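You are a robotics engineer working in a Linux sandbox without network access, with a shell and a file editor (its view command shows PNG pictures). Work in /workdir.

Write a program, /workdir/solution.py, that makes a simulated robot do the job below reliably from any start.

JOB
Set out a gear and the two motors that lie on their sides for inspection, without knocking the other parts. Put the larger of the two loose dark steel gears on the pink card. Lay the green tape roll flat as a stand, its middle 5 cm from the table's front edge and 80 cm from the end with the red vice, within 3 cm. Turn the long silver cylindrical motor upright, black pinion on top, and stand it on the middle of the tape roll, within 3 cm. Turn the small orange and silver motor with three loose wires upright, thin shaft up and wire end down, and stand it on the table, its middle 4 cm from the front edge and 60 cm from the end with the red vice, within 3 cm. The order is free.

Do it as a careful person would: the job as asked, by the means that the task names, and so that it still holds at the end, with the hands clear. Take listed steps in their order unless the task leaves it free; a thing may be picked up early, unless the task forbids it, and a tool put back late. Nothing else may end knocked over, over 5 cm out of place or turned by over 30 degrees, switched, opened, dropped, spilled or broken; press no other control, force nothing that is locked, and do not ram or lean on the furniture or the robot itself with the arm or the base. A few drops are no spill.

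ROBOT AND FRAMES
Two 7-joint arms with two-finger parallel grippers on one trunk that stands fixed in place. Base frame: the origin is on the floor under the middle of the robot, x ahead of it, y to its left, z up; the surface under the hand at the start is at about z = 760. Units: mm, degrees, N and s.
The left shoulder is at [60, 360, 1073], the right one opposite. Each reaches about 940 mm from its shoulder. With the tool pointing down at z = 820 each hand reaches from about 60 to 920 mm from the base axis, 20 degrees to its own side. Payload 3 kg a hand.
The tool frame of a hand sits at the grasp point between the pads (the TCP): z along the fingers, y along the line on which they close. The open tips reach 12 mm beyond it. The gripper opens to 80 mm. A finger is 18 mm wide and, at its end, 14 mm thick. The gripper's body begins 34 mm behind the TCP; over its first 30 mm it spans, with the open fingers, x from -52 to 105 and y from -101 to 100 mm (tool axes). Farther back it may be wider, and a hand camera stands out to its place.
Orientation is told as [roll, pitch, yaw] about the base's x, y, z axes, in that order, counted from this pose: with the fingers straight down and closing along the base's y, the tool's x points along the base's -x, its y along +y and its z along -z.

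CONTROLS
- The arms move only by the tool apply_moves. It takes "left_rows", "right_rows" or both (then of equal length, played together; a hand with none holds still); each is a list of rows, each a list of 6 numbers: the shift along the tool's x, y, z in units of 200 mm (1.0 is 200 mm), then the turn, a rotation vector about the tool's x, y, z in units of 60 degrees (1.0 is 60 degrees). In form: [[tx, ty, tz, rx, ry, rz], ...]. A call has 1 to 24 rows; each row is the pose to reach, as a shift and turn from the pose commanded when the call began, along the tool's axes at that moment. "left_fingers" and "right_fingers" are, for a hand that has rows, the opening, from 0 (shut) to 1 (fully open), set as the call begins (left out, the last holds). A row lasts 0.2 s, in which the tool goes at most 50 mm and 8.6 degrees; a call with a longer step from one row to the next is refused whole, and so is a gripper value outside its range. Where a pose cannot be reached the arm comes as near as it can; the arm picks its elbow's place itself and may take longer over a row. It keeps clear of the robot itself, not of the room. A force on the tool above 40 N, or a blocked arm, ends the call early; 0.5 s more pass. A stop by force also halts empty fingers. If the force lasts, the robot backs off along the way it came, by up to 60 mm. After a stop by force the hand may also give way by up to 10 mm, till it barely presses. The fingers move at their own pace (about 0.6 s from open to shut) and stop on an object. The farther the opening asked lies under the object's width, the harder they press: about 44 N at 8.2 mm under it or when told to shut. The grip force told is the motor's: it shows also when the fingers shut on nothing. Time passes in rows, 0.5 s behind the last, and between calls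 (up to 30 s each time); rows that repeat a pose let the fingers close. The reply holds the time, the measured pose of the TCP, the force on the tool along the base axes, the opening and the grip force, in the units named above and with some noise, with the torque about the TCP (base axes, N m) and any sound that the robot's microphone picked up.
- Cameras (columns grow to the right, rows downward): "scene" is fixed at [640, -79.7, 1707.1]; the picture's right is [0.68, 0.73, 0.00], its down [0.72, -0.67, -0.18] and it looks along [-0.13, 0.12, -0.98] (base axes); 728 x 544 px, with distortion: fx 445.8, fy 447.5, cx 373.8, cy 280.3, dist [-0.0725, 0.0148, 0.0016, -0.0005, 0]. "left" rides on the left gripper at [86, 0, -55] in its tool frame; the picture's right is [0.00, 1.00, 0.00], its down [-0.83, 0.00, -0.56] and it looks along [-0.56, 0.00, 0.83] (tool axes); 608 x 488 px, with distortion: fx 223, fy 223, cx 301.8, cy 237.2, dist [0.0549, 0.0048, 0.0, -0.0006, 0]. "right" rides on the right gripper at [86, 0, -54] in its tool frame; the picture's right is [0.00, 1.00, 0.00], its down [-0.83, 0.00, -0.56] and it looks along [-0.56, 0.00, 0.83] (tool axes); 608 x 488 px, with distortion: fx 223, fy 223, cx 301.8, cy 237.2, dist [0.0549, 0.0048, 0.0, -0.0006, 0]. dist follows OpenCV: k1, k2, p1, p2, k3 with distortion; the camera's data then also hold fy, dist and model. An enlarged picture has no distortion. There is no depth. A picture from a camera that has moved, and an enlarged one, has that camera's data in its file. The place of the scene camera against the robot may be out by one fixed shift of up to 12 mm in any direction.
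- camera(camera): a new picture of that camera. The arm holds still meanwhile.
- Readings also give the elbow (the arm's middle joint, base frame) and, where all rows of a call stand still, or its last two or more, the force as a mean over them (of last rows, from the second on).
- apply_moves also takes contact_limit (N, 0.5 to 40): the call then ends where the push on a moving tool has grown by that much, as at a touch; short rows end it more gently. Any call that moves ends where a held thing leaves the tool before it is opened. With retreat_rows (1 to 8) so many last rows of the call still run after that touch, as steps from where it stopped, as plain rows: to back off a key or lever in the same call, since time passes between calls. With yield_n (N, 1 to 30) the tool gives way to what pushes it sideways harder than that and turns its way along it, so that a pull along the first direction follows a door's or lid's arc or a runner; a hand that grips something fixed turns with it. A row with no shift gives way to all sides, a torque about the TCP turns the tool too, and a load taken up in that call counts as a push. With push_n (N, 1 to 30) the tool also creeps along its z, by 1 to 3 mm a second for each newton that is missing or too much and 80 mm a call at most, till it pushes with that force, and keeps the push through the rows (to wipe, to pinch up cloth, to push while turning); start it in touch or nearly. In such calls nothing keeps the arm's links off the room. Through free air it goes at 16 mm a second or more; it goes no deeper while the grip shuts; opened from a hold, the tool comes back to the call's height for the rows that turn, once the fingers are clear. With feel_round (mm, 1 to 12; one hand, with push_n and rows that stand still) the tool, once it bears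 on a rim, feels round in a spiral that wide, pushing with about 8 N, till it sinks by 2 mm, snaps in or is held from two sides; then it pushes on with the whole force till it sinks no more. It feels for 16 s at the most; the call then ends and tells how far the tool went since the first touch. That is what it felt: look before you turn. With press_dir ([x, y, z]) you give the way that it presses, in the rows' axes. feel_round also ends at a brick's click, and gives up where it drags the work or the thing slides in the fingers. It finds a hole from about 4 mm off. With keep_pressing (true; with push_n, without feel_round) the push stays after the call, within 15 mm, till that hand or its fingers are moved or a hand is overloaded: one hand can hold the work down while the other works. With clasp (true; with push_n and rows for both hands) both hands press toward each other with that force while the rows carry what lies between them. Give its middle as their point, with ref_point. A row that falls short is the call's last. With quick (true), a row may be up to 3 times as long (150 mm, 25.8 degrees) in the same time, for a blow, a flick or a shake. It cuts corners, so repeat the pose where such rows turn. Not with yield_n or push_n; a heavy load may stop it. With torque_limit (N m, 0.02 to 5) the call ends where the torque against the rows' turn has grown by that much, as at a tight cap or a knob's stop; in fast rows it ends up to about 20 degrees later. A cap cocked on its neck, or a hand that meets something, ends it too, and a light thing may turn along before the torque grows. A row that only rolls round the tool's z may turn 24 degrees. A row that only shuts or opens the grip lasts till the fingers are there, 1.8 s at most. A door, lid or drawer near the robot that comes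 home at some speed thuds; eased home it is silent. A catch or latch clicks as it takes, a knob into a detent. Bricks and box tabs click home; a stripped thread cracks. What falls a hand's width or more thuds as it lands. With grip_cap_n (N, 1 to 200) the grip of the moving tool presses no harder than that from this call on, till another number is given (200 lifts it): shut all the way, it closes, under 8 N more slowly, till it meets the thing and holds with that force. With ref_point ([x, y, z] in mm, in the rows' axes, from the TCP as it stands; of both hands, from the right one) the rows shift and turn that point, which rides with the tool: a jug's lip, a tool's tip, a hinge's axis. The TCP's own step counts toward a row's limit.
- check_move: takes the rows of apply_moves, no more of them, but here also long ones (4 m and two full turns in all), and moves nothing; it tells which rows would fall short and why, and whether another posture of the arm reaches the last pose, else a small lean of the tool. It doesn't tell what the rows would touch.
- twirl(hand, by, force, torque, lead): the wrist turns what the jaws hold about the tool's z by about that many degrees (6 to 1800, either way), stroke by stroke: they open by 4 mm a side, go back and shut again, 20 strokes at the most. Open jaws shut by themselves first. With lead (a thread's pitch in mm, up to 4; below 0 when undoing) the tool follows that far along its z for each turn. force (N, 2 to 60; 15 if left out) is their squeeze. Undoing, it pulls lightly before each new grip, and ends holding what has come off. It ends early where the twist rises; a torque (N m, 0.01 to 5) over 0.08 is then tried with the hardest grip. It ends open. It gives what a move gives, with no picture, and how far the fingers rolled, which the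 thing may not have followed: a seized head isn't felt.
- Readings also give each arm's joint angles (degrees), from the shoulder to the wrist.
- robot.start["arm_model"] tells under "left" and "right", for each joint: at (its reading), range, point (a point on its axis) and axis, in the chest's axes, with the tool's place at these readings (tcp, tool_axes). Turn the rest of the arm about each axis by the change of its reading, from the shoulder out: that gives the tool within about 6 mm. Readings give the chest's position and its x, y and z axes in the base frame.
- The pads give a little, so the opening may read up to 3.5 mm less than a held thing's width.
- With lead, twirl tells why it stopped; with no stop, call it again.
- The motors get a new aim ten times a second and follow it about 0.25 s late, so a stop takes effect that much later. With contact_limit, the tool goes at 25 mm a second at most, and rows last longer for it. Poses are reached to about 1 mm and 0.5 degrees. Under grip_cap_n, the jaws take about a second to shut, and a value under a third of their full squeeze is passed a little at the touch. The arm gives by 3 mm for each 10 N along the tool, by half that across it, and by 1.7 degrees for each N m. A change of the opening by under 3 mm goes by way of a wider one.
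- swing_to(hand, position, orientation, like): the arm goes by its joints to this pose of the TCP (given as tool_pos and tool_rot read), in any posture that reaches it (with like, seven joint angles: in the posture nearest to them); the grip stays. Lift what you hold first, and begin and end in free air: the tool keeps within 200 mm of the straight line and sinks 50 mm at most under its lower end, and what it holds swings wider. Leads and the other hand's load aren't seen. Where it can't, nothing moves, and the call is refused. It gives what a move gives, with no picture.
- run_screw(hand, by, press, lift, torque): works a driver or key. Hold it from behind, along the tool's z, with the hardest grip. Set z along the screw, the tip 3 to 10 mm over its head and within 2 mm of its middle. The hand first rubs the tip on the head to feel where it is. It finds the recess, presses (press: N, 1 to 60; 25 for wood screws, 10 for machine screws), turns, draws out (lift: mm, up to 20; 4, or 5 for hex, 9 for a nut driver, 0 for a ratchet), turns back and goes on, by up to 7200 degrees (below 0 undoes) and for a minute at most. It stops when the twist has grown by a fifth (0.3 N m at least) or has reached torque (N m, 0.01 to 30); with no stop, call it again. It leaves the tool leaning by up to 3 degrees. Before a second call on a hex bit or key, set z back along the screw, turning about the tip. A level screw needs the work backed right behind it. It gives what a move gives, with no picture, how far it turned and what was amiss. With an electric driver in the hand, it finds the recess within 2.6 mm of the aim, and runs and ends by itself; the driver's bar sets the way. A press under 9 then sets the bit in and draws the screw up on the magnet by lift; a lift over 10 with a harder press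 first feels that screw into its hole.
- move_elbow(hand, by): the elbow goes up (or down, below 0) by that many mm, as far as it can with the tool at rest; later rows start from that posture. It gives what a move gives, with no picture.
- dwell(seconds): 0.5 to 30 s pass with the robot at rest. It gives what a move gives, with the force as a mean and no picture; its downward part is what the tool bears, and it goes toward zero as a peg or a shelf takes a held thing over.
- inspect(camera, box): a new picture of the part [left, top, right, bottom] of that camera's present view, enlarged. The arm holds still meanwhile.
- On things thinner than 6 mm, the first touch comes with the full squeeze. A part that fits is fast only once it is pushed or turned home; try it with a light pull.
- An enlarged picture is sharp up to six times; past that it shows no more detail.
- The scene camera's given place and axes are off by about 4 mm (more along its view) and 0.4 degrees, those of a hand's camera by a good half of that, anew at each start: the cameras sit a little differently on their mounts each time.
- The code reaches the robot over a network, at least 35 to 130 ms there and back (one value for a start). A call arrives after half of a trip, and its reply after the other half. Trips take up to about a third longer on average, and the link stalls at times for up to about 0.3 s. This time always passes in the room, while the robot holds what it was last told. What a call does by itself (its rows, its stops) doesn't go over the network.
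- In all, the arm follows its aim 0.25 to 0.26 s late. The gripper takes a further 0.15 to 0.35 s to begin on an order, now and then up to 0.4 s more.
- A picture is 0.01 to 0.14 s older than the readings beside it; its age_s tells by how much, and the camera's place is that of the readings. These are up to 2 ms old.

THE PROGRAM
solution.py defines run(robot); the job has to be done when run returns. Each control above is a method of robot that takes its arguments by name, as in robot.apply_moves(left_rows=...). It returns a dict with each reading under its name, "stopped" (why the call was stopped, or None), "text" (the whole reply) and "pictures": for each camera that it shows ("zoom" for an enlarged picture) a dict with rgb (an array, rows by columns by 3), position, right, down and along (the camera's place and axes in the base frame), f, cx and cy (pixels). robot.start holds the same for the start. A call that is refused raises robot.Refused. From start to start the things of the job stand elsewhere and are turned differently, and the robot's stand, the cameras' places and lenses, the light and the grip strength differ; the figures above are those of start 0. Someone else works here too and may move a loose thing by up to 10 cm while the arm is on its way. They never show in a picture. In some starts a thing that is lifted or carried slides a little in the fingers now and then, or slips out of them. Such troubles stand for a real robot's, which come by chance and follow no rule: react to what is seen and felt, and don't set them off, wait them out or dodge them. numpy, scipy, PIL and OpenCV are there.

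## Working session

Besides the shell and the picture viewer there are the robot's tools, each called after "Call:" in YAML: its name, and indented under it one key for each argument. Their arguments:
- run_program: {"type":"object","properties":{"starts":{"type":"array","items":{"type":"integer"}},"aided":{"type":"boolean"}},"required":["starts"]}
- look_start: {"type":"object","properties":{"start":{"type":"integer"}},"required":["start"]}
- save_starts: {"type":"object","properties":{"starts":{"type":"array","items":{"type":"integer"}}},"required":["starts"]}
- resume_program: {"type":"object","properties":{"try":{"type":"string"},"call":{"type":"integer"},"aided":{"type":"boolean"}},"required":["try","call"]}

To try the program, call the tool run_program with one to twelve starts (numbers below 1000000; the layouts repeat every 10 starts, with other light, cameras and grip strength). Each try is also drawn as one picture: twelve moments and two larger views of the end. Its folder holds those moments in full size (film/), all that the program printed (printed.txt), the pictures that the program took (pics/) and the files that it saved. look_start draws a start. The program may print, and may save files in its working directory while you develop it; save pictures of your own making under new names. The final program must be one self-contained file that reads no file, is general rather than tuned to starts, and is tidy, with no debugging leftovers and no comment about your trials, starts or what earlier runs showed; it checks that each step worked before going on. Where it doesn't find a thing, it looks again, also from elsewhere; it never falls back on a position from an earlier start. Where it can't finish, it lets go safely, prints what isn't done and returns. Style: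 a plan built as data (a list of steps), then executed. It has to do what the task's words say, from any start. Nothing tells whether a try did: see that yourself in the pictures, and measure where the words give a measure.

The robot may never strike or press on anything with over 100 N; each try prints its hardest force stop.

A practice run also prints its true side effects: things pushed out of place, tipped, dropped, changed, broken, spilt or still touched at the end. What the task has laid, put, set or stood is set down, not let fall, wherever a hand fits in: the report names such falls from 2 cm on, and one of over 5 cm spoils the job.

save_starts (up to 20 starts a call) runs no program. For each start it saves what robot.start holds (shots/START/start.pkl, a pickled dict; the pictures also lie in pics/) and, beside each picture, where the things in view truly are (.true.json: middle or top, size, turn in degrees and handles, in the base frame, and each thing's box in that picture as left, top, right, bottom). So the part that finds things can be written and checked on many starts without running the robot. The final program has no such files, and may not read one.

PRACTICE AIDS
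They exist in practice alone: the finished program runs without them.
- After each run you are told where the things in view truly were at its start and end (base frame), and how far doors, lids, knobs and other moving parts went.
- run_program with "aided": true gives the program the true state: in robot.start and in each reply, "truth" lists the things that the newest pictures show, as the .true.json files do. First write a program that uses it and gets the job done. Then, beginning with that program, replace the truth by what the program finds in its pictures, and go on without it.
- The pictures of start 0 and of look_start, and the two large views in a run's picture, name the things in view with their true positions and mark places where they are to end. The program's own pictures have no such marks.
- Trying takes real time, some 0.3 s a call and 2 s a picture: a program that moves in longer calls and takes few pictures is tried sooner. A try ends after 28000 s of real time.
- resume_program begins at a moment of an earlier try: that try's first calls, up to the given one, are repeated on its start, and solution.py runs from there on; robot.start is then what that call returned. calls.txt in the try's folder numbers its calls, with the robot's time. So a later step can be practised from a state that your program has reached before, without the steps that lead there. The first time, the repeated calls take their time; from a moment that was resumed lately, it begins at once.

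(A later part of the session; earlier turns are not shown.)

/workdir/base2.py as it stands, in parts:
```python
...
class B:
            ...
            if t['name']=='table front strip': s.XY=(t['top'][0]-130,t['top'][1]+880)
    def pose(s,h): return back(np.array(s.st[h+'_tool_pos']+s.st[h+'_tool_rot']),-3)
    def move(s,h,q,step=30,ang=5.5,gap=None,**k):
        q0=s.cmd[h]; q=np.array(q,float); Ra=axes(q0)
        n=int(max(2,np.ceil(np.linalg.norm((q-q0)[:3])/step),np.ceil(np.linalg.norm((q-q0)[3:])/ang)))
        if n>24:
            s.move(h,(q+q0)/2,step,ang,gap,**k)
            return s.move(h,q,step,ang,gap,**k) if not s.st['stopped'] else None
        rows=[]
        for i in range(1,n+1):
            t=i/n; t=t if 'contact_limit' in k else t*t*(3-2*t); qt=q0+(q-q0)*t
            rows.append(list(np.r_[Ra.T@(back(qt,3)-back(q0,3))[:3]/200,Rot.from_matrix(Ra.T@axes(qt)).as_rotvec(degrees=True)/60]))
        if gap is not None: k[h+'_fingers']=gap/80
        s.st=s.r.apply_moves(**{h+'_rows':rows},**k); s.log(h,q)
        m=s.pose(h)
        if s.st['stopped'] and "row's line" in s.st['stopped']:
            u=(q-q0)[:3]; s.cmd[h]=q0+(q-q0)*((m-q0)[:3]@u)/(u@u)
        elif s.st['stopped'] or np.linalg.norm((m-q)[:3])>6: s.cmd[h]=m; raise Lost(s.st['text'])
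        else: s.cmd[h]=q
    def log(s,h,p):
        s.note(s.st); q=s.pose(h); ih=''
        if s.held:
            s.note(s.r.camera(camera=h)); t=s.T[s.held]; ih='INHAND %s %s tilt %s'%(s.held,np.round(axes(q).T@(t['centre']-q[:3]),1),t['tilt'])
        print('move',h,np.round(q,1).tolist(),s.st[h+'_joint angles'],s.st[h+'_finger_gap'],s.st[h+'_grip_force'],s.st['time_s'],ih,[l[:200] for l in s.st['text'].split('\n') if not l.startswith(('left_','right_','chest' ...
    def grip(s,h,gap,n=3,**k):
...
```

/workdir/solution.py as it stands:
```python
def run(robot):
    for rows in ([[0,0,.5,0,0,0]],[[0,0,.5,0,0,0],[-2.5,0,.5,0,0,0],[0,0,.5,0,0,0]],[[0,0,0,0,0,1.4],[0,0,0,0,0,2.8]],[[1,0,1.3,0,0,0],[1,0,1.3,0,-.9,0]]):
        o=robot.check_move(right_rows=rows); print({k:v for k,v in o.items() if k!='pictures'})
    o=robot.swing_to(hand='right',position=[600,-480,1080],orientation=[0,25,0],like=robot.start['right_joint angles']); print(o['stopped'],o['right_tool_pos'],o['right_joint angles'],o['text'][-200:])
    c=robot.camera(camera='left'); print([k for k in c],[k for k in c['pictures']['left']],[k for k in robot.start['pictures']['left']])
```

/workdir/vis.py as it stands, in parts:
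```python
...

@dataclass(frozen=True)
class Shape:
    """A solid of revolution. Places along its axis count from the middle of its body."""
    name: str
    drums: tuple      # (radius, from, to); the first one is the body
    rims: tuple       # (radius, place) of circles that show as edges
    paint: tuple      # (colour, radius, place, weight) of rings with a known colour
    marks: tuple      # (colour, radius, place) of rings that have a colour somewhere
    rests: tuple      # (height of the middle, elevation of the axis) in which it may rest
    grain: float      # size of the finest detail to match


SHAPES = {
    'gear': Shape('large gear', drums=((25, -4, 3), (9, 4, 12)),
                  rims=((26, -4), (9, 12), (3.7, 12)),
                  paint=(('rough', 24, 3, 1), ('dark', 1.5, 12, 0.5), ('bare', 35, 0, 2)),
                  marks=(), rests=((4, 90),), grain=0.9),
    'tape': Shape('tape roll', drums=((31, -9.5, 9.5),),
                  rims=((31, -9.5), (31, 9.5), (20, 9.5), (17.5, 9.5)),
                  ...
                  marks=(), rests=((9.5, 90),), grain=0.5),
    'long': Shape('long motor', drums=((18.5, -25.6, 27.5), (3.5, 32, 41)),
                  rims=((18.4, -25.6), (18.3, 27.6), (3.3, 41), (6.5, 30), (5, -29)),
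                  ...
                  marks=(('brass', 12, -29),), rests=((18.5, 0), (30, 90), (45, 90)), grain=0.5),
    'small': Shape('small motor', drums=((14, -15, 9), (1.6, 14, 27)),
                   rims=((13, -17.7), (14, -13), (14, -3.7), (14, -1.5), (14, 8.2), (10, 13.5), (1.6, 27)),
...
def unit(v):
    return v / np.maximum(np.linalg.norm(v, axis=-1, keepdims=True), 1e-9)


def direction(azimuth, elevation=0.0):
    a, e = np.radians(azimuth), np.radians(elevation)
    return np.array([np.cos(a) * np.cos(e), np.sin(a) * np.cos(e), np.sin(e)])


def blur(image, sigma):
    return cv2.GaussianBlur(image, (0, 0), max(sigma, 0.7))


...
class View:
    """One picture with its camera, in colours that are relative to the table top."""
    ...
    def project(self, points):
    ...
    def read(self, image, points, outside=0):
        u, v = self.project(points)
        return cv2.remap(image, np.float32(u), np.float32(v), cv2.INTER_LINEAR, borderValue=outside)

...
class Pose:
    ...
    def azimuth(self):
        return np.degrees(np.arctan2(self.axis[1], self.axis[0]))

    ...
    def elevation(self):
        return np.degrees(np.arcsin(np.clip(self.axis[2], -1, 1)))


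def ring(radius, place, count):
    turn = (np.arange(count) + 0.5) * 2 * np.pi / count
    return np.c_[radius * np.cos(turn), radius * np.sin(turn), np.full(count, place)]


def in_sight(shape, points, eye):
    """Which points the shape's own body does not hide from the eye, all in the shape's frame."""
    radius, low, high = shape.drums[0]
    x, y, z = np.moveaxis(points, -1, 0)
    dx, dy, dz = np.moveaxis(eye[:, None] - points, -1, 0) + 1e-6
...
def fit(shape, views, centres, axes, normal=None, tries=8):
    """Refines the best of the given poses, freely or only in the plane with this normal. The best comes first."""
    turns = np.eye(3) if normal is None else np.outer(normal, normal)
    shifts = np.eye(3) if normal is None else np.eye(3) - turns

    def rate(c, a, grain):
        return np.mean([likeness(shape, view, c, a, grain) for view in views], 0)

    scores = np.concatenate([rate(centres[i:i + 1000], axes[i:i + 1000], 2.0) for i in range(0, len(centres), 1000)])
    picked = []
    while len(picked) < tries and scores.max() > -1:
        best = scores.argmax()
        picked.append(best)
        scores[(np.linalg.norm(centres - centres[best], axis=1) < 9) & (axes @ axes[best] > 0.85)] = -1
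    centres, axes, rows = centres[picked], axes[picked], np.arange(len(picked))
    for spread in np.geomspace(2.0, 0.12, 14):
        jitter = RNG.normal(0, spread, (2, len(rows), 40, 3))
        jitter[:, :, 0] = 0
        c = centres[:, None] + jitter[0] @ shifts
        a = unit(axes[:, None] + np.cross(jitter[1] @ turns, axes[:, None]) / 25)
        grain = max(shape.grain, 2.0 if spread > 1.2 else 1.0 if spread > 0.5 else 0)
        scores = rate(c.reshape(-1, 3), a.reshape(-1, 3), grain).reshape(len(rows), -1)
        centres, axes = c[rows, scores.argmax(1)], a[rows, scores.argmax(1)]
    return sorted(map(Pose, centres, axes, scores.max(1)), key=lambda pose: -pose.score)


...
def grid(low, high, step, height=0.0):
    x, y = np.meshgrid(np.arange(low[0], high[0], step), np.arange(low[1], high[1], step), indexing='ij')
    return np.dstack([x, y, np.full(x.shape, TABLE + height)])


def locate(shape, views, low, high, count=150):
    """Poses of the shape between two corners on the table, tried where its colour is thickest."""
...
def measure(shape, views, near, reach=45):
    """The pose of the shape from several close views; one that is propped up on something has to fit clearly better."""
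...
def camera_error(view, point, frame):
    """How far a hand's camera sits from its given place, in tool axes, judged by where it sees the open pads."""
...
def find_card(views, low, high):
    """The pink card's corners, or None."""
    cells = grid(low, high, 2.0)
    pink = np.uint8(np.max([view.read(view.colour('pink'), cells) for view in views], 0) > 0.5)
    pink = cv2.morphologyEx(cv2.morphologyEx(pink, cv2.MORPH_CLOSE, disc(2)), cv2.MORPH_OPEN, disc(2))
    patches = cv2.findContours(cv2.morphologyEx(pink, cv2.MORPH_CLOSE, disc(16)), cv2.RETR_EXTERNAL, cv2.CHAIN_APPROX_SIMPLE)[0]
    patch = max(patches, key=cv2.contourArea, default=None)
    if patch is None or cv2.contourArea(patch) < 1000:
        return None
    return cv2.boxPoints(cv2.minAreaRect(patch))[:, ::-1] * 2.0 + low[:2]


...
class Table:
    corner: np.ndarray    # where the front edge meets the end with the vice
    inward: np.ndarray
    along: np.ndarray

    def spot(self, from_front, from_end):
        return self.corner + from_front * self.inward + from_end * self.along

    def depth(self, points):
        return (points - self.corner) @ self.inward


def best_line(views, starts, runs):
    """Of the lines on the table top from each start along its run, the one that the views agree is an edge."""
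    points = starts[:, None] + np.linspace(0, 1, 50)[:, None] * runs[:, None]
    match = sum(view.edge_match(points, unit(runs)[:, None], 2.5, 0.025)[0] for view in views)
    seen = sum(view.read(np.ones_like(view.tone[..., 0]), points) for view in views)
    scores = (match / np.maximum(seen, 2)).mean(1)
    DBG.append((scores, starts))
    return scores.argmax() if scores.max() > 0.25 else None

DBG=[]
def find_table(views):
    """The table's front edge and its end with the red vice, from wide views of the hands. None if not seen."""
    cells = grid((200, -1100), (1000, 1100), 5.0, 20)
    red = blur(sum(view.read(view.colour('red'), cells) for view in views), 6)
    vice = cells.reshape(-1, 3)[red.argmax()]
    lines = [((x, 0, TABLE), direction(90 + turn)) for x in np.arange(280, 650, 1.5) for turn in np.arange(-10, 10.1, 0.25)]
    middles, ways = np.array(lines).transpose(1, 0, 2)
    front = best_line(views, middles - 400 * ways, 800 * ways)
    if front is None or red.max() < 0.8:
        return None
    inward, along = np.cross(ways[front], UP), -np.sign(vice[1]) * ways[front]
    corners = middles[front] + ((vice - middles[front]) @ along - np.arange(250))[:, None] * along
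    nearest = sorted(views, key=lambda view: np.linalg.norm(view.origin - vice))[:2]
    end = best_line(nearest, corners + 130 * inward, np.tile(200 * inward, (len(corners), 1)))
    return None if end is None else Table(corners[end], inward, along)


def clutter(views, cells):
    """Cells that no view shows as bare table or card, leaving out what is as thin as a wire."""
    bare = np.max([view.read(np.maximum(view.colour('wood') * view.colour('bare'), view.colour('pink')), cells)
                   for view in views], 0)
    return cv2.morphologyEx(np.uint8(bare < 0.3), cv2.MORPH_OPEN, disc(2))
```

View /workdir/v/a.png

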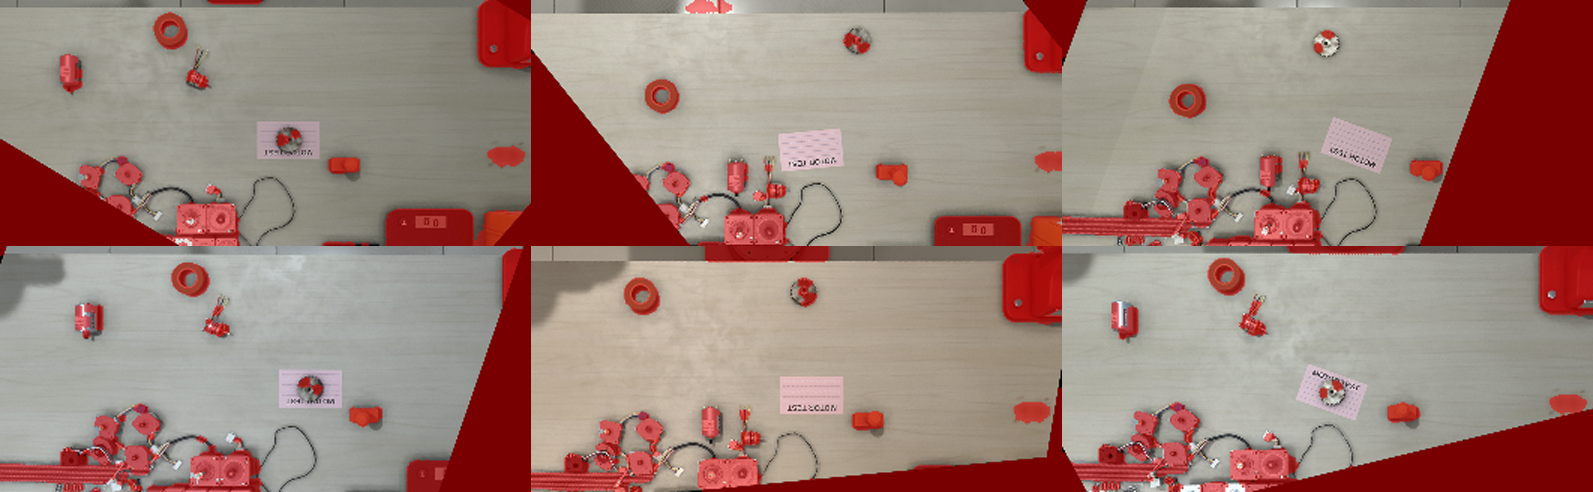

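```bash
cd /workdir; cat > main.py <<'E'


# ---------------------------------------------------------------- arms and cameras
# A hand's pose is [x, y, z, roll, pitch, yaw] of the point between the middles of its pads.

def hand_pose(point, pitch, yaw):
    return np.array([*point, 0.0, pitch, wrap(yaw)])


def frame_of(hand):
    return Rotation.from_euler('xyz', hand[3:], degrees=True).as_matrix() * [-1, 1, -1]


def backed(hand, by):
    return np.r_[hand[:3] - by * frame_of(hand)[:, 2], hand[3:]]


def at_height(hand, z):
    return np.r_[hand[:2], z, hand[3:]]


def carried(pose, before, after):
    """Where a held thing is once the hand has gone from one pose to another."""
    turn = frame_of(after) @ frame_of(before).T
    return Pose(after[:3] + turn @ (pose.centre - before[:3]), turn @ pose.axis)


class Camera:
    def __init__(self, robot, name, arm=None):
        self.robot, self.name, self.arm = robot, name, arm
        self.first = View(robot.start['pictures'][name], TABLE * UP)
        self.first_mount = self.mount()
        self.tint, self.error = None, np.zeros(3)

    def mount(self):
        return (self.arm.pose[:3], frame_of(self.arm.pose)) if self.arm else (np.zeros(3), np.eye(3))

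    def wide(self, focus):
        picture = self.robot.camera(camera=self.name)['pictures'][self.name]
        return View(picture, focus, self.tint, self.mount()[1] @ self.error)

    def zoom(self, focus, radius):
        (point, frame), (first_point, first_frame) = self.mount(), self.first_mount
        seen = first_point + first_frame @ (frame.T @ (focus - point) - self.error)
        height, width = self.first.tone.shape[:2]
        depth = max((seen - self.first.origin) @ self.first.axes[2], 1.0)
        half = np.clip(radius * self.first.picture['f'] / depth, height / 12, height / 2)
        u, v = np.clip(self.first.project(seen), half, [width - half, height - half])
        box = [int(u - half), int(v - half), int(u + half), int(v + half)]
        return View(self.robot.inspect(camera=self.name, box=box)['pictures']['zoom'], focus, self.tint, frame @ self.error)


class Arm:
    def __init__(self, robot, name, side):
        self.robot, self.name, self.side = robot, name, side
        self.shoulder = np.array([60.0, 360.0 * side, 1073.0])
        self.easy_posture = list(robot.start[name + '_joint angles'])
        self.rest = hand_pose((600, 480 * side, 1080), 25, 0)
        self.shut = False
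        self.note(robot.start)
        self.aim = self.pose
        self.camera = Camera(robot, name, self)

    def note(self, reply):
        self.pose = backed(np.r_[reply[self.name + '_tool_pos'], reply[self.name + '_tool_rot']], -PAD_BEYOND_TCP)
        self.gap = reply[self.name + '_finger_gap']
        self.joints = reply[self.name + '_joint angles']

    def stretch(self, hand):
        """The distance from the shoulder to the wrist."""
        pointing = frame_of(hand)[:, 2]
        span = hand[:3] - 210 * pointing - self.shoulder
        return np.hypot(span @ pointing, np.linalg.norm(np.cross(span, pointing)) - 88)

    def strain(self, hand):
        """How awkward a pose is for this arm. A hand that points far outward is easier when turned aside."""
        stretch = self.stretch(hand)
        twist = wrap(hand[5] - bearing(hand[:3] - self.shoulder))
        if stretch > FULL_STRETCH or abs(twist) > 115 or abs(hand[4]) > 53:
            return np.inf
        twist = (twist - 50 * self.side) / 25 if hand[4] < -38 else twist / 70
        return twist ** 2 + (max(stretch - 660, 0) / 35) ** 2 + (max(400 - stretch, 0) / 60) ** 2

    def rows(self, hands):
        frame, start = frame_of(self.aim), backed(self.aim, PAD_BEYOND_TCP)
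        return {self.name + '_rows': [
            np.r_[frame.T @ (backed(hand, PAD_BEYOND_TCP) - start)[:3] / 200,
                  Rotation.from_matrix(frame.T @ frame_of(hand)).as_rotvec(degrees=True) / 60].tolist() for hand in hands]}

    def can_follow(self, hands):
        legs = zip([self.aim] + hands, hands)
        hands = [a + (b - a) * t for a, b in legs for t in np.linspace(0, 1, 24 // len(hands) + 1)[1:]]
        return 'fall short' not in self.robot.check_move(**self.rows(hands))['text']

    def move(self, hand, pace=30.0, opening=None, limit=None):
        """Goes straight to a pose at so many mm a row. With a force limit, tells whether a touch ended the move."""
        way = hand - self.aim
        count = int(max(2, np.ceil(np.linalg.norm(way[:3]) / pace), np.ceil(np.linalg.norm(way[3:]) / 5.5)))
        if count > 24:
            return self.move(self.aim + way / 2, pace, opening, limit) or self.move(hand, pace, opening, limit)
        shares = np.arange(1, count + 1) / count
        orders = self.rows([self.aim + way * t for t in (shares if limit else shares ** 2 * (3 - 2 * shares))])
        if limit:
            orders['contact_limit'] = limit
        if opening is not None:
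            orders[self.name + '_fingers'] = opening / WIDE_OPEN
        reply = self.robot.apply_moves(**orders)
        self.note(reply)
        if reply['stopped'] and "row's line" in reply['stopped']:
            self.aim = self.aim + way * np.clip((self.pose - self.aim)[:3] @ way[:3] / (way[:3] @ way[:3] + 1e-9), 0, 1)
            return True
        miss = max(np.linalg.norm((self.pose - hand)[:3]), np.linalg.norm(wrap(self.pose - hand)[3:]))
        self.aim = self.pose if reply['stopped'] or miss > 3.5 or 'out of reach' in reply['text'] else hand
        if reply['stopped'] or miss > 8:
            raise Trouble(reply['stopped'] or f'the {self.name} hand fell short')
        return False

    def fingers(self, opening):
        self.shut = opening == 0
        reply = self.robot.apply_moves(**{self.name + '_rows': [[0] * 6] * 4, self.name + '_fingers': opening / WIDE_OPEN})
        self.note(reply)
        if reply['stopped']:
            self.aim = self.pose

    def way_over(self, hand):
        """The poses by which the empty hand gets somewhere above all that stands on the table."""
        level = np.clip(max(self.aim[2], hand[2]), OVER_PARTS, OVER_VICE)
        return [at_height(self.aim, max(self.aim[2], level)), at_height(hand, max(hand[2], level)), hand]

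    def travel(self, hand, opening=WIDE_OPEN):
        for stop in self.way_over(hand):
            if np.abs(stop - self.aim).max() > 2:
                self.move(stop, opening=opening)

    def park(self):
        if np.abs(self.aim - self.rest).max() > 10:
            self.travel(self.rest)
            if max(abs(self.joints[2]), abs(self.joints[4])) > 30:
                self.note(self.robot.swing_to(hand=self.name, position=backed(self.rest, PAD_BEYOND_TCP)[:3].tolist(),
                                              orientation=self.rest[3:].tolist(), like=self.easy_posture))

    def lower(self, z):
        return self.move(at_height(self.aim, max(z, TABLE + 10.5)), pace=1.2, limit=2)

    def let_go(self):
        self.fingers(min(self.gap + 22, WIDE_OPEN))
        self.move(backed(self.aim, 45), pace=12)


# ---------------------------------------------------------------- planning one transfer

def hand_points(opening):
    """Points on the side of a hand that faces the table, in tool axes: fingers, body, camera and wrist."""
    fingers = [(x, side * (opening / 2 + y), z) for side in (1, -1) for x in (-8, 8) for y, z in ((1, 6), (14, 6), (26, -26))]
    body = [(x, y, -37) for x in (-20, 20) for y in range(-100, 101, 20)]
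    others = [(x, y, z) for x, z in ((-51, -47), (95, -51), (108, -70), (-43, -100)) for y in (-16, 0, 16)]
    return np.array(fingers + body + others)


@dataclass
class Grip:
    cost: float
    arm: Arm
    hand: np.ndarray
    width: float

    @property
    def opening(self):
        return min(self.width + 17, WIDE_OPEN)

    @property
    def ready(self):
        return backed(self.hand, 45)

    @property
    def above(self):
        return at_height(self.ready, max(self.ready[2] + 5, TABLE + 105))


def lean_in(hand, pose):
    """The elevation of a thing's axis about the line on which the fingers close; None if they hold its ends."""
    ahead = pose.axis @ direction(hand[5])
    return np.degrees(np.arctan2(pose.axis[2], ahead)) if np.hypot(ahead, pose.axis[2]) > 0.7 else None


def placing(hand, pose, centre, yaw, upright):
    """The pose of the hand that brings what it holds to this centre, upright or else level."""
    lean = lean_in(hand, pose) or 0.0
    turned = hand_pose(hand[:3], hand[4] + lean - (90 if upright else 180 * round(lean / 180)), yaw)
    return np.r_[turned[:3] + centre - carried(pose, hand, turned).centre, turned[3:]]


class Planner:
    """Rates grips, places and ways for one thing by how close they come to everything else."""

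    def __init__(self, arms, table, views, shape, pose):
        self.arms, self.table, self.shape, self.pose = arms, table, shape, pose
        self.cells = grid((200, -720), (1100, 720), CELL, 10)
        taken = clutter(views, self.cells) * np.uint8(table.depth(self.cells) > 5)
        along = np.clip((self.cells - pose.centre) @ pose.axis, *shape.ends)
        own = apart(self.cells, pose.centre + along[..., None] * pose.axis) < shape.radius + 14
        _, patches, stats, _ = cv2.connectedComponentsWithStats(taken | own)
        patch = patches[self.index(pose.centre)]
        if stats[patch, cv2.CC_STAT_AREA] < 1.25 * own.sum():
            own = patches == patch
        self.rooms = CELL * cv2.distanceTransform(np.uint8(own | (taken == 0)), cv2.DIST_L2, 5)

    def index(self, points):
        steps = np.rint((points - self.cells[0, 0])[..., :2] / CELL).astype(int)
        return tuple(np.moveaxis(np.clip(steps, 0, np.array(self.cells.shape[:2]) - 1), -1, 0))

    def room(self, points):
        return self.rooms[self.index(points)]

    def risk(self, points):
        """Grows as points come low and near to other things, whose heights are not known."""
        return 5 * (np.exp(-self.room(points) / 10) * np.clip(1 - (points[..., 2] - TABLE) / 90, 0, 1)).sum(-1)

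    def effort(self, arm, hand, opening):
        points = hand[:3] + hand_points(opening) @ frame_of(hand).T
        if np.any((points[:, 2] < TABLE + 2) & (self.table.depth(points) > -15)):
            return np.inf
        return arm.strain(hand) + self.risk(points)

    def grips(self, pose, upright):
        """Ways to take the thing, the best first: for standing it up, or else for moving it as it lies."""
        shape, point = self.shape, pose.centre.copy()
        point[2] = max(point[2], TABLE + (12 if pose.standing else 17))
        if pose.standing:
            point += max(shape.ends[1] - 28, 0) * pose.axis
            ways = [(pitch, yaw, 2 * shape.radius) for pitch in (0, -12, -22) for yaw in range(-120, 121, 15)]
        elif upright:
            ways = [(45, pose.azimuth, 2 * shape.radius)]
        else:
            widths = {0: 2 * shape.radius, 180: 2 * shape.radius}
            if np.ptp(shape.ends) < 55:
                widths.update({90: np.ptp(shape.ends), -90: np.ptp(shape.ends)})
            ways = [(pitch, pose.azimuth + turn, width) for pitch in (-12, -18, -24, -28, -32) for turn, width in widths.items()]
        grips = [Grip(0.0, arm, hand_pose(point, pitch, yaw), width) for arm in self.arms for pitch, yaw, width in ways]
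        for grip in grips:
            grip.cost = self.effort(grip.arm, grip.hand, grip.opening) + (min(grip.hand[4], 0) / 20) ** 2
        return sorted((grip for grip in grips if np.isfinite(grip.cost)), key=lambda grip: grip.cost)

    def option(self, grip, centre, yaw, upright, extra=0.0):
        place = placing(grip.hand, self.pose, centre, yaw, upright)
        turning = ((place[5] - grip.hand[5]) / 120) ** 2
        return grip.cost + self.effort(grip.arm, place, grip.opening) + turning + extra, grip, place

    def standing_options(self, centre):
        """(cost, grip, placing pose) for each way to set the thing upright at this centre."""
        grips = [grip for grip in self.grips(self.pose, True) if self.pose.standing or grip.cost < CRAMPED]
        return [self.option(grip, centre, yaw, True) for grip in grips[:24] for yaw in range(-120, 121, 10)]

    def staging_options(self, reserved, towards):
        """The same for moving it into the open, where a motor is to lie so that it can be stood up and not roll off."""
        height = self.shape.rests[min(self.pose.standing, len(self.shape.rests) - 1)][0]
        spots = grid((200, -450), (1000, 450), 20.0, height).reshape(-1, 3)
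        room = np.min([self.room(spots)] + [apart(spots, place) - 45 for place in reserved], 0)
        costs = (np.exp((100 - room) / 12) + ((self.table.depth(spots) - 150) / 40) ** 4
                 + (apart(spots, self.pose.centre) + apart(spots, towards)) / 200)
        options = []
        for _ in range(12):
            spot, cost = spots[costs.argmin()], costs.min()
            costs[apart(spots, spot) < 35] = np.inf
            if self.pose.standing:
                options += [self.option(grip, spot, grip.hand[5], True, cost) for grip in self.grips(self.pose, True)[:8]]
                continue
            for azimuth in range(-60, 61, 15):
                onward = self.grips(Pose(spot, direction(azimuth)), True)
                if onward:
                    extra = cost + onward[0].cost + (azimuth / 35) ** 2
                    options += [self.option(grip, spot, grip.hand[5] + azimuth - self.pose.azimuth, False, extra)
                                for grip in self.level_grips]
        return options

    def way(self, grip, place, floor):
        """The poses along which to carry the thing, low and clear of other things and of the table's edge."""
        tipping = abs(place[4] - grip.hand[4]) > 30
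        first = at_height(grip.hand, max(grip.hand[2] + LIFT, TABLE + 42 * tipping))
        last = at_height(place, max(place[2] + LIFT, first[2]))
        level = Rotation.align_vectors([self.pose.axis], [UP])[0]
        load = self.pose.centre + level.apply(np.vstack([ring(self.shape.radius, end, 8) for end in self.shape.ends]))
        points = np.vstack([hand_points(grip.width), (load - grip.hand[:3]) @ frame_of(grip.hand)])
        stops = grid(np.minimum(first, last) - 140, np.maximum(first, last) + 140, 25.0, last[2] - TABLE).reshape(-1, 3)
        ways = []
        for share in (0, 0.5, 1):
            turn = first[3:] + share * (last - first)[3:]
            costs = np.array([grip.arm.strain(np.r_[stop, turn]) for stop in stops]) / 5
            for end in (first, last):
                length = apart(stops, end) + np.linalg.norm(turn - end[3:])
                for t in np.linspace(0.05, 0.95, 10):
                    middles = end[:3] + t * (stops - end[:3])
                    risk = self.risk(middles[:, None] + points @ frame_of(end + t * np.r_[0, 0, 0, turn - end[3:]]).T)
                    costs += (0.5 + risk + np.exp((90 - self.table.depth(middles)) / 25)) * length / 1000
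            ways.append((costs.min(), np.r_[stops[costs.argmin()], turn]))
        return [first, min(ways, key=lambda way: way[0])[1], last]


# ---------------------------------------------------------------- doing the job

class Job:
    def __init__(self, robot):
        self.robot = robot
        self.arms = [Arm(robot, 'left', 1), Arm(robot, 'right', -1)]
        self.scene = Camera(robot, 'scene')
        self.busy_arm = self.table = self.card = self.overview = None
        self.known = {}
        self.transfers = 0

    # Looking

    def use(self, arm):
        """Lets one arm have the space over the table."""
        for other in self.arms:
            if other is not arm:
                other.park()
        self.busy_arm = arm
        return arm

    def lookouts(self, x):
        """Takes each hand in turn along the table, high up with its camera looking down."""
        for arm in self.arms:
            for y in (150, 320, 480):
                self.use(arm).travel(hand_pose((x, y * arm.side, 1080), 25, 0))
                yield arm, np.array([x, y * arm.side, TABLE])

    def survey(self):
        """Finds the table's edges, and how each camera is placed and tinted."""
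        views, best = {camera: [] for camera in [self.scene] + [arm.camera for arm in self.arms]}, {}
        for x in (600, 520, 680):
            for arm, below in self.lookouts(x):
                if best.get(arm, 0) < 0.6:
                    error, score = camera_error(arm.camera.zoom(arm.pose[:3], 55), *arm.camera.mount())
                    if score > best.get(arm, 0.3):
                        best[arm], arm.camera.error = score, arm.camera.error + error
                views[arm.camera].append(arm.camera.wide(below))
            self.table = find_table(sum(views.values(), []))
            if self.table:
                break
        else:
            raise Missing('the edges of the table were not found')
        self.use(None)
        views[self.scene].append(self.scene.wide(self.table.ahead(200)))
        top = grid(self.table.ahead(30, -450), self.table.ahead(180, 450), 5.0)
        for camera, own in views.items():
            camera.tint = np.nanmedian([view.read(view.tone, top, (np.nan,) * 3) + view.tint for view in own], (0, 1, 2))
        guess = find_card(self.overlook(), *self.table.area)
        if guess is not None:
            self.card = guess
            self.scene.error = np.clip(self.find_card() - guess, -25, 25)
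            self.overview = None

    def overlook(self):
        """The scene camera's views of the table, taken anew after anything may have moved."""
        if self.overview is None:
            self.use(None)
            self.overview = [self.scene.zoom(self.table.ahead(210, y), 280) for y in (-330, 0, 330)]
        return self.overview

    def searches(self):
        """Cameras with their views of the table: the scene camera, then the hands from place after place."""
        yield self.scene, self.overlook()
        for x in (560, 680):
            for arm, below in self.lookouts(x):
                yield arm.camera, [arm.camera.zoom(below, 230)]

    def close_views(self, point, radius, offsets=((70, 0), (0, 55), (0, -55))):
        arm = self.use(min(self.arms, key=lambda arm: apart(point, arm.shoulder) - 150 * (arm is self.busy_arm)))
        yaw = bearing(point - arm.shoulder)
        over = np.r_[point[:2], OVER_VICE if apart(point, self.table.vice) < 330 else OVER_PARTS]
        views = []
        for back, aside in offsets:
            hands = [hand_pose(over - (back + less) * direction(yaw) + aside * direction(yaw + 90), 5 - 0.4 * less, yaw)
                     for less in range(0, 125, 5)]
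            arm.travel(next((hand for hand in hands if arm.stretch(hand) < FULL_STRETCH - 25), hands[-1]))
            views.append(arm.camera.zoom(point, radius))
        return views

    def find_card(self):
        guesses = (find_card(views, *self.table.area) for _, views in self.searches())
        for guess in chain([self.card], guesses):
            for _ in range(3):
                if guess is None:
                    break
                self.card = find_card(self.close_views(guess, 120, [(50, 0)]), guess - 160, guess + 160)
                if self.card is not None and apart(self.card, guess) < 30:
                    return self.card
                guess, self.overview = self.card, None
        raise Missing('the pink card was not found')

    def guesses(self, thing):
        """Places where the thing may be: where it was last, then what looks like it from afar."""
        shape = SHAPES[thing]
        if thing in self.known:
            yield self.known[thing].centre
            self.overview = None
        for camera, views in self.searches():
            spots = []
            for pose in sorted(sum((locate(shape, [view], *self.table.area, 400) for view in views), []), key=by_score):
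                if len(spots) < 4 and pose.score > 0.25 and all(apart(pose.centre, spot) > 40 for spot in spots):
                    spots.append(pose.centre)
            poses = [locate(shape, [camera.zoom(spot, 80)], spot - 40, spot + 40)[0] for spot in spots]
            yield from (pose.centre for pose in sorted(poses, key=by_score) if pose.score > LIKELY)

    def find(self, thing):
        for guess in self.guesses(thing):
            pose = measure(SHAPES[thing], self.close_views(guess, 75), guess)
            if pose.score > 0.3 and apart(pose.centre, guess) > 25:
                pose = measure(SHAPES[thing], self.close_views(pose.centre, 75), pose.centre)
                self.overview = None
            if pose.score > SURE:
                self.known[thing] = pose
                return pose
        raise Missing(f'the {SHAPES[thing].name} was not found')

    # Handling

    def planner(self, thing):
        return Planner(self.arms, self.table, self.overlook(), SHAPES[thing], self.known[thing])

    def pick_up(self, shape, pose, grip):
        arm = grip.arm
        arm.travel(grip.above, grip.opening)
        if arm.move(grip.ready, pace=5, limit=3):
            raise Trouble('something is in the way of the hand')
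        seen = fit(shape, [arm.camera.zoom(pose.centre, 60)], pose.centre[None], pose.axis[None], UP)[0]
        if seen.score < 0.4 or apart(seen.centre, pose.centre) > 5:
            raise Trouble(f'the {shape.name} is no longer where it was')
        if arm.move(backed(grip.hand, 5), pace=4, limit=3):
            raise Trouble('something is in the way of the fingers')
        arm.move(grip.hand, pace=1, limit=2)
        arm.fingers(0)
        if abs(arm.gap - grip.width) > 3:
            raise Trouble(f'the fingers did not get hold of the {shape.name}')

    @staticmethod
    def carry(arm, hands):
        """Carries in short legs, and feels after each whether the grip is as it was."""
        width = arm.gap
        for hand in hands:
            way = hand - arm.aim
            legs = int(max(np.linalg.norm(way[:3]) / 90, np.linalg.norm(way[3:]) / 35)) + 1
            for left in reversed(range(legs)):
                arm.move(hand - way * left / legs, pace=20)
                if abs(arm.gap - width) > 1.3:
                    raise Trouble('the load slipped in the fingers')

    @staticmethod
    def in_hand(shape, view, arm, expected):
        """The pose of a held thing, which may have slid and turned between the pads."""
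        frame, slides = frame_of(arm.pose), range(-18, 19, 3)
        centres = [expected.centre + frame @ (x, 0, z) for x in slides for z in slides]
        axes = [expected.axis + turn * np.cross(frame[:, 1], expected.axis) for turn in (-0.4, -0.2, 0, 0.2, 0.4)]
        return fit(shape, [view], np.repeat(centres, len(axes), 0), unit(np.tile(axes, (len(centres), 1))), frame[:, 1])[0]

    def stand_on_table(self, shape, arm, expected, centre):
        seen = self.in_hand(shape, arm.camera.zoom(arm.pose[:3], 50), arm, expected)
        moved = np.linalg.norm(seen.centre - expected.centre) > 4 or seen.elevation < 80
        place = placing(arm.pose, seen if moved and seen.score > SURE else expected, centre, arm.aim[5], True)
        if moved:
            self.carry(arm, [at_height(place, max(arm.aim[2], place[2] + 5))])
        arm.lower(place[2] - 8)

    def seat_on_tape(self, shape, arm, expected, centre):
        """Lowers a motor's terminals into the roll's hole while the other hand watches. False if the roll is gone."""
        watcher, start = self.arms[arm is self.arms[0]], arm.pose
        aside = direction(arm.aim[5] + 90 * watcher.side)
        watcher.travel(hand_pose(np.r_[(centre + 250 * aside)[:2], OVER_PARTS], -22, bearing(-aside)))
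        for attempt in range(4):
            view = watcher.camera.zoom(centre, 75)
            roll = locate(SHAPES['tape'], [view], centre - 30, centre + 30)[0]
            if roll.score < SURE or apart(roll.centre, centre) > 12:
                return False
            shift = (roll.centre - centre) * [1, 1, 0]
            if abs(shift @ aside) < 5 and attempt % 2 == 0:
                shift -= (shift @ aside) * aside
            held = carried(expected, start, arm.pose)
            seen = self.in_hand(shape, view, arm, held)
            place = placing(arm.pose, seen if seen.score > LIKELY else held, centre + shift, arm.aim[5], True)
            self.carry(arm, [at_height(place, place[2] + 9)])
            arm.lower(place[2] - 6)
            if arm.pose[2] < place[2] + 2.5 or attempt == 3:
                return True
            self.carry(arm, [at_height(arm.aim, arm.aim[2] + 8)])

    def transfer(self, thing, planner, options, on_tape=False):
        """Moves the thing in the best of these ways that the arm can follow. False if there is none."""
        shape, pose = SHAPES[thing], self.known[thing]
        options = sorted((option for option in options if np.isfinite(option[0])), key=lambda option: option[0])
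        for _ in range(12):
            if not options:
                return False
            _, grip, place = options[0]
            arm, way = self.use(grip.arm), planner.way(grip, place)
            if arm.can_follow([grip.above, grip.ready, grip.hand, *way, place, backed(place, 45)]):
                break
            options = [option for option in options if option[1].arm is not arm or np.abs(option[2] - place).max() > 8]
        else:
            return False
        self.transfers += 1
        self.overview = None
        self.pick_up(shape, pose, grip)
        taken, goal = arm.pose, carried(pose, grip.hand, place)
        try:
            self.carry(arm, way)
        finally:
            self.known[thing] = carried(pose, taken, arm.pose)
        if on_tape:
            if not self.seat_on_tape(shape, arm, self.known[thing], goal.centre):
                self.carry(self.use(arm), way[::-1])
                arm.lower(grip.hand[2] - 6)
                goal = pose
        elif goal.standing and not pose.standing:
            self.stand_on_table(shape, arm, self.known[thing], goal.centre)
        else:
            arm.lower(place[2] - 6)
        self.known[thing] = goal
        arm.let_go()
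        return True

    def stage(self, thing, towards):
        """Moves the thing into the open, clear of the places where things are to end."""
        reserved = [self.table.spot(*step.place) for step in PLAN if isinstance(step.place, tuple)]
        reserved += [] if self.card is None else [self.card]
        planner = self.planner(thing)
        if not self.transfer(thing, planner, planner.staging_options(reserved, towards)):
            raise Missing(f'no way was found to reach the {SHAPES[thing].name}')

    def withdraw(self):
        """After a mishap: sets down whatever is still held and takes the hands up."""
        self.overview = None
        for arm in self.arms:
            with suppress(Trouble, self.robot.Refused):
                if arm.shut and arm.gap > 1:
                    arm.lower(TABLE)
            with suppress(Trouble, self.robot.Refused):
                if arm.shut:
                    arm.let_go()
                elif arm.aim[2] < TABLE + 100:
                    arm.move(backed(arm.aim, 45), pace=12)
            with suppress(Trouble, self.robot.Refused):
                arm.travel(at_height(arm.aim, max(arm.aim[2], OVER_PARTS)))

    # Following the plan

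    def goal(self, step):
        """Where the middle of the step's thing belongs."""
        if step.place == 'card':
            ground = self.find_card()
        elif step.place == 'tape':
            ground = self.known['tape'].centre + SHAPES['tape'].ends[1] * UP
        else:
            ground = self.table.spot(*step.place) + OFF_THE_EDGE * self.table.inward
        return ground - SHAPES[step.thing].ends[0] * UP

    def advance(self, step):
        """Tells whether the step is seen to be done; if it is not, makes one transfer towards it."""
        if step.place == 'tape' and not self.advance(next(other for other in PLAN if other.thing == 'tape')):
            return False
        pose = self.find(step.thing)
        if step.place == 'open':
            if pose.standing or self.planner(step.thing).room(pose.centre) > step.margin:
                return True
            self.stage(step.thing, self.known.get('tape', pose).centre)
            return False
        goal = self.goal(step)
        if apart(pose.centre, goal) < step.margin and abs(pose.centre[2] - goal[2]) < 3.5 and pose.elevation > 82:
            return True
        for thing, other in self.known.items():
            on_top = apart(other.centre, pose.centre) < 45 and other.centre[2] > pose.centre[2] + 12
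            if thing not in (step.thing, step.place) and (on_top or apart(other.centre, goal) < 75):
                self.stage(thing, self.find(thing).centre)
                return False
        planner = self.planner(step.thing)
        if not self.transfer(step.thing, planner, planner.standing_options(goal), step.place == 'tape'):
            self.stage(step.thing, goal)
        return False

    def accomplish(self, step):
        for _ in range(TRIES):
            try:
                if self.advance(step):
                    return True
            except (Trouble, self.robot.Refused) as trouble:
                print(f'{step.text}: {trouble}')
                self.withdraw()
                if isinstance(trouble, Missing):
                    break
        return False

    def execute(self, plan):
        """Goes through the plan until a whole round finds nothing to move. Returns the steps that are not done."""
        self.survey()
        for _ in range(ROUNDS):
            before = self.transfers
            undone = [step for step in plan if not self.accomplish(step)]
            if self.transfers == before:
                break
        return undone


def run(robot):
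    job, undone = Job(robot), PLAN
    try:
        undone = job.execute(PLAN)
    except (Trouble, robot.Refused) as trouble:
        print(f'Stopped: {trouble}')
        job.withdraw()
    for arm in job.arms:
        with suppress(Trouble, robot.Refused):
            arm.park()
    print('\n'.join(f'Not done: {step.text}' for step in undone) or 'All steps are done.')
E
python3 - <<'E'
v=open('vis.py').read(); m=open('main.py').read()
head='''"""Sets out a gear, a roll of tape and two motors for inspection.

Every step of PLAN runs the same loop: find the thing by fitting its outline to close views, see whether it is where
it belongs, and if not, plan one transfer round the other things, carry it out low over the table and look again.
Units are mm and degrees, in the robot's base frame.
"""
from contextlib import suppress
from dataclasses import dataclass
from itertools import chain

import cv2
import numpy as np
from scipy.spatial.transform import Rotation


@dataclass(frozen=True)
class Step:
    text: str
    thing: str
    place: object     # 'card', 'tape', 'open', or the distances from the front edge and from the end with the vice
    margin: float     # how near to its place the thing has to be; for 'open', how far from other things


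PLAN = [
    Step('put the large gear on the pink card', 'gear', 'card', 13),
    Step('lay the tape roll as a stand', 'tape', (50, 800), 16),
    Step('take the long motor out from among the other parts', 'long', 'open', 72),
    Step('stand the small motor on the table', 'small', (40, 600), 16),
    Step('stand the long motor on the tape roll', 'long', 'tape', 8),
]

TRIES, ROUNDS = 10, 4
TABLE = 760.0
OVER_PARTS, OVER_VICE = TABLE + 155, TABLE + 235    # heights at which an empty hand travels
LIFT = 12                     # how high a thing is carried
OFF_THE_EDGE = 8              # places by the table's edge are aimed at this much farther in
WIDE_OPEN = 80.0
PAD_BEYOND_TCP = 3.0
FULL_STRETCH = 716
CELL = 3.0                    # of the map of what stands on the table
CRAMPED = 8.0                 # cost of a grip from which a motor is first moved into the open
LIKELY, SURE = 0.36, 0.42     # scores of a fit
UP = np.array([0.0, 0.0, 1.0])
RNG = np.random.default_rng(0)


class Trouble(Exception):
    """Something went wrong that another try may mend."""


class Missing(Trouble):
    """Something cannot be found or reached."""


# ---------------------------------------------------------------- seeing

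'''
v=head+v[v.index("@dataclass(frozen=True)\nclass Shape"):]
v=v.replace("    drums: tuple ","    ends: tuple       # where it stands when upright, and its top\n    drums: tuple ")
v=v.replace("finest detail to match\n","finest detail to match\n\n    @property\n    def radius(self):\n        return self.drums[0][0]\n")
for n,e in(("'large gear', ","(-4, 12)"),("'tape roll', ","(-9.5, 9.5)"),("'long motor', ","(-25.6, 41)"),("'small motor', ","(-21, 27.3)")): v=v.replace("Shape("+n,"Shape("+n+"ends="+e+", ")
v=v.replace("drums=((25, -4, 3)","drums=((25.5, -4, 3)")
v=v.replace("def blur(",'''def bearing(v):
    return np.degrees(np.arctan2(v[1], v[0]))


def wrap(angle):
    return (angle + 180) % 360 - 180


def apart(a, b):
    return np.linalg.norm(a[..., :2] - b[..., :2], axis=-1)


def blur(''')
v=v.replace("return np.degrees(np.arctan2(self.axis[1], self.axis[0]))","return bearing(self.axis)")
v=v.replace("-1, 1)))\n\n\ndef ring","-1, 1)))\n\n    @property\n    def standing(self):\n        return bool(self.elevation > 60)\n\n\ndef by_score(pose):\n    return -pose.score\n\n\ndef ring").replace("key=lambda pose: -pose.score","key=by_score")
v=v.replace("    DBG.append((scores, starts))\n","").replace("DBG=[]\n","\n")
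v=v.replace('"""The pink card\'s corners, or None."""','"""The middle of the pink card, or None."""').replace("    return cv2.boxPoints(cv2.minAreaRect(patch))[:, ::-1] * 2.0 + low[:2]","    return cells[0, 0] + 2.0 * np.r_[cv2.minAreaRect(patch)[0][::-1], 0]")
v=v.replace("    along: np.ndarray\n","    along: np.ndarray\n    vice: np.ndarray\n").replace("Table(corners[end], inward, along)","Table(corners[end], inward, along, vice)")
v=v.replace("@ self.inward\n",'''@ self.inward

    def ahead(self, depth, y=0.0):
        """The point so far in from the front edge, and so far to the robot's left."""
        point = np.array([0.0, y, TABLE])
        return point + (depth - self.depth(point)) * self.inward

    @property
    def area(self):
        """Two corners of the part that the arms can work on."""
        return self.ahead(-10, -560), self.ahead(440, 560)
''')
m=m.replace("def way(self, grip, place, floor)","def way(self, grip, place)")
m=m.replace("        options = []\n        for _ in range(12):\n            spot,","        grips, options = self.grips(self.pose, self.pose.standing)[:10], []\n        for _ in range(12):\n            spot,").replace("for grip in self.grips(self.pose, True)[:8]]","for grip in grips]").replace("self.level_grips","grips")
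open('prog.py','w').write(v+m)
E
cat > tail.py <<'E'


# ==== DEV TAIL
import pickle as _pk, time as _time, traceback as _tb
_run=run; _log=[]; _T=[0.0]
np.set_printoptions(precision=1,suppress=True,linewidth=250)
def L(*a): _log.append('%6.1f #%d '%(_T[0],len(_rec))+' '.join(map(str,a)))
def _p(p): return '%s az %.0f el %.0f s %.2f'%(p.centre,p.azimuth,p.elevation,p.score) if isinstance(p,Pose) else str(p)
_rec=[]
class _Proxy:
    def __init__(s,r): s.r=r; s.start=r.start; s.Refused=r.Refused; s.keep('start',{},r.start)
    def keep(s,n,k,o):
        o=dict(o)
        if 'pictures' in o: o['pictures']={c:dict(p,rgb=cv2.imencode('.png',p['rgb'],[cv2.IMWRITE_PNG_COMPRESSION,1])[1]) for c,p in o['pictures'].items()}
        _rec.append((n,k,o)); _T[0]=o.get('time_s',_T[0])
    def __getattr__(s,n):
        def f(**k):
            try: o=getattr(s.r,n)(**k)
            except s.Refused as e: _rec.append((n,k,{'refused':str(e)})); L('REFUSED',n,e); raise
            s.keep(n,k,o)
            if n=='check_move' and 'short' in o['text']: L('CHECK',o['text'][:170])
            if n=='swing_to': L('  swing',o[k['hand']+'_joint angles'],o['stopped'])
            return o
        return f
def _wrap(owner,name,fmt):
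    g=globals(); f=getattr(owner,name) if owner else g[name]
    def w(*a,**k):
        try: r=f(*a,**k)
        except Trouble as e:
            if name in('advance','move'): L('TROUBLE',name,str(e)[:100],fmt(None,*a,**k))
            raise
        L(fmt(r,*a,**k)); return r
    if owner: setattr(owner,name,staticmethod(w) if isinstance(owner.__dict__[name],staticmethod) else w)
    else: g[name]=w
_wrap(None,'measure',lambda r,sh,v,n,**k:'MEASURE %s %s from %s'%(sh.name,_p(r),n))
_wrap(None,'locate',lambda r,sh,v,*a:'  locate %s %d %s'%(sh.name,len(v),_p(r[0])))
_wrap(None,'fit',lambda r,sh,v,c,*a,**k:('PRE %s %s'%(_p(r[0]),r[0].centre-c[0]) if len(c)==1 else '  fit '+_p(r[0])))
_wrap(None,'camera_error',lambda r,*a:'CAL %s %.2f'%r)
_wrap(None,'find_table',lambda r,*a:'TABLE %s'%(r and (r.corner,round(float(bearing(r.inward)),2)),))
_wrap(None,'find_card',lambda r,*a:'CARD %s'%(r,))
_wrap(Job,'in_hand',lambda r,sh,v,arm,e:'INHAND %s expected %s'%(_p(r),_p(e)))
_wrap(Job,'advance',lambda r,s,st:'STEP %s %s -> %s'%(st.thing,st.place,r))
_wrap(Planner,'way',lambda r,s,g,p:'WAY %s cost %.1f w %.0f grip %s via %s place %s room %.0f'%(g.arm.name,g.cost,g.width,g.hand.round(),r[1].round(),p.round(),s.room(s.pose.centre)))
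_wrap(Arm,'move',lambda r,s,h,*a,**k:'  move %s %s %s gap %s %s'%(s.name,s.pose,np.round(s.joints).astype(int),s.gap,'touch' if r else ''))
_wrap(Arm,'lower',lambda r,s,z:'LOWER %s to %.1f at %s gap %s'%(r,z,s.pose,s.gap))
_wrap(Arm,'fingers',lambda r,s,o:'  fingers %.0f gap %s'%(o,s.gap))
def run(robot):
    t=_time.process_time()
    try: _run(_Proxy(robot))
    except Exception: L('CRASH',_tb.format_exc()); print('CRASH')
    L('END cpu %.0f'%(_time.process_time()-t))
    open('log.txt','w').write('\n'.join(_log)+'\n'); _pk.dump(_rec,open('rec.pkl','wb'))
E
cat prog.py tail.py > solution.py; python3 -c "import solution"; wc -l prog.py
```

```text
1031 prog.py
```

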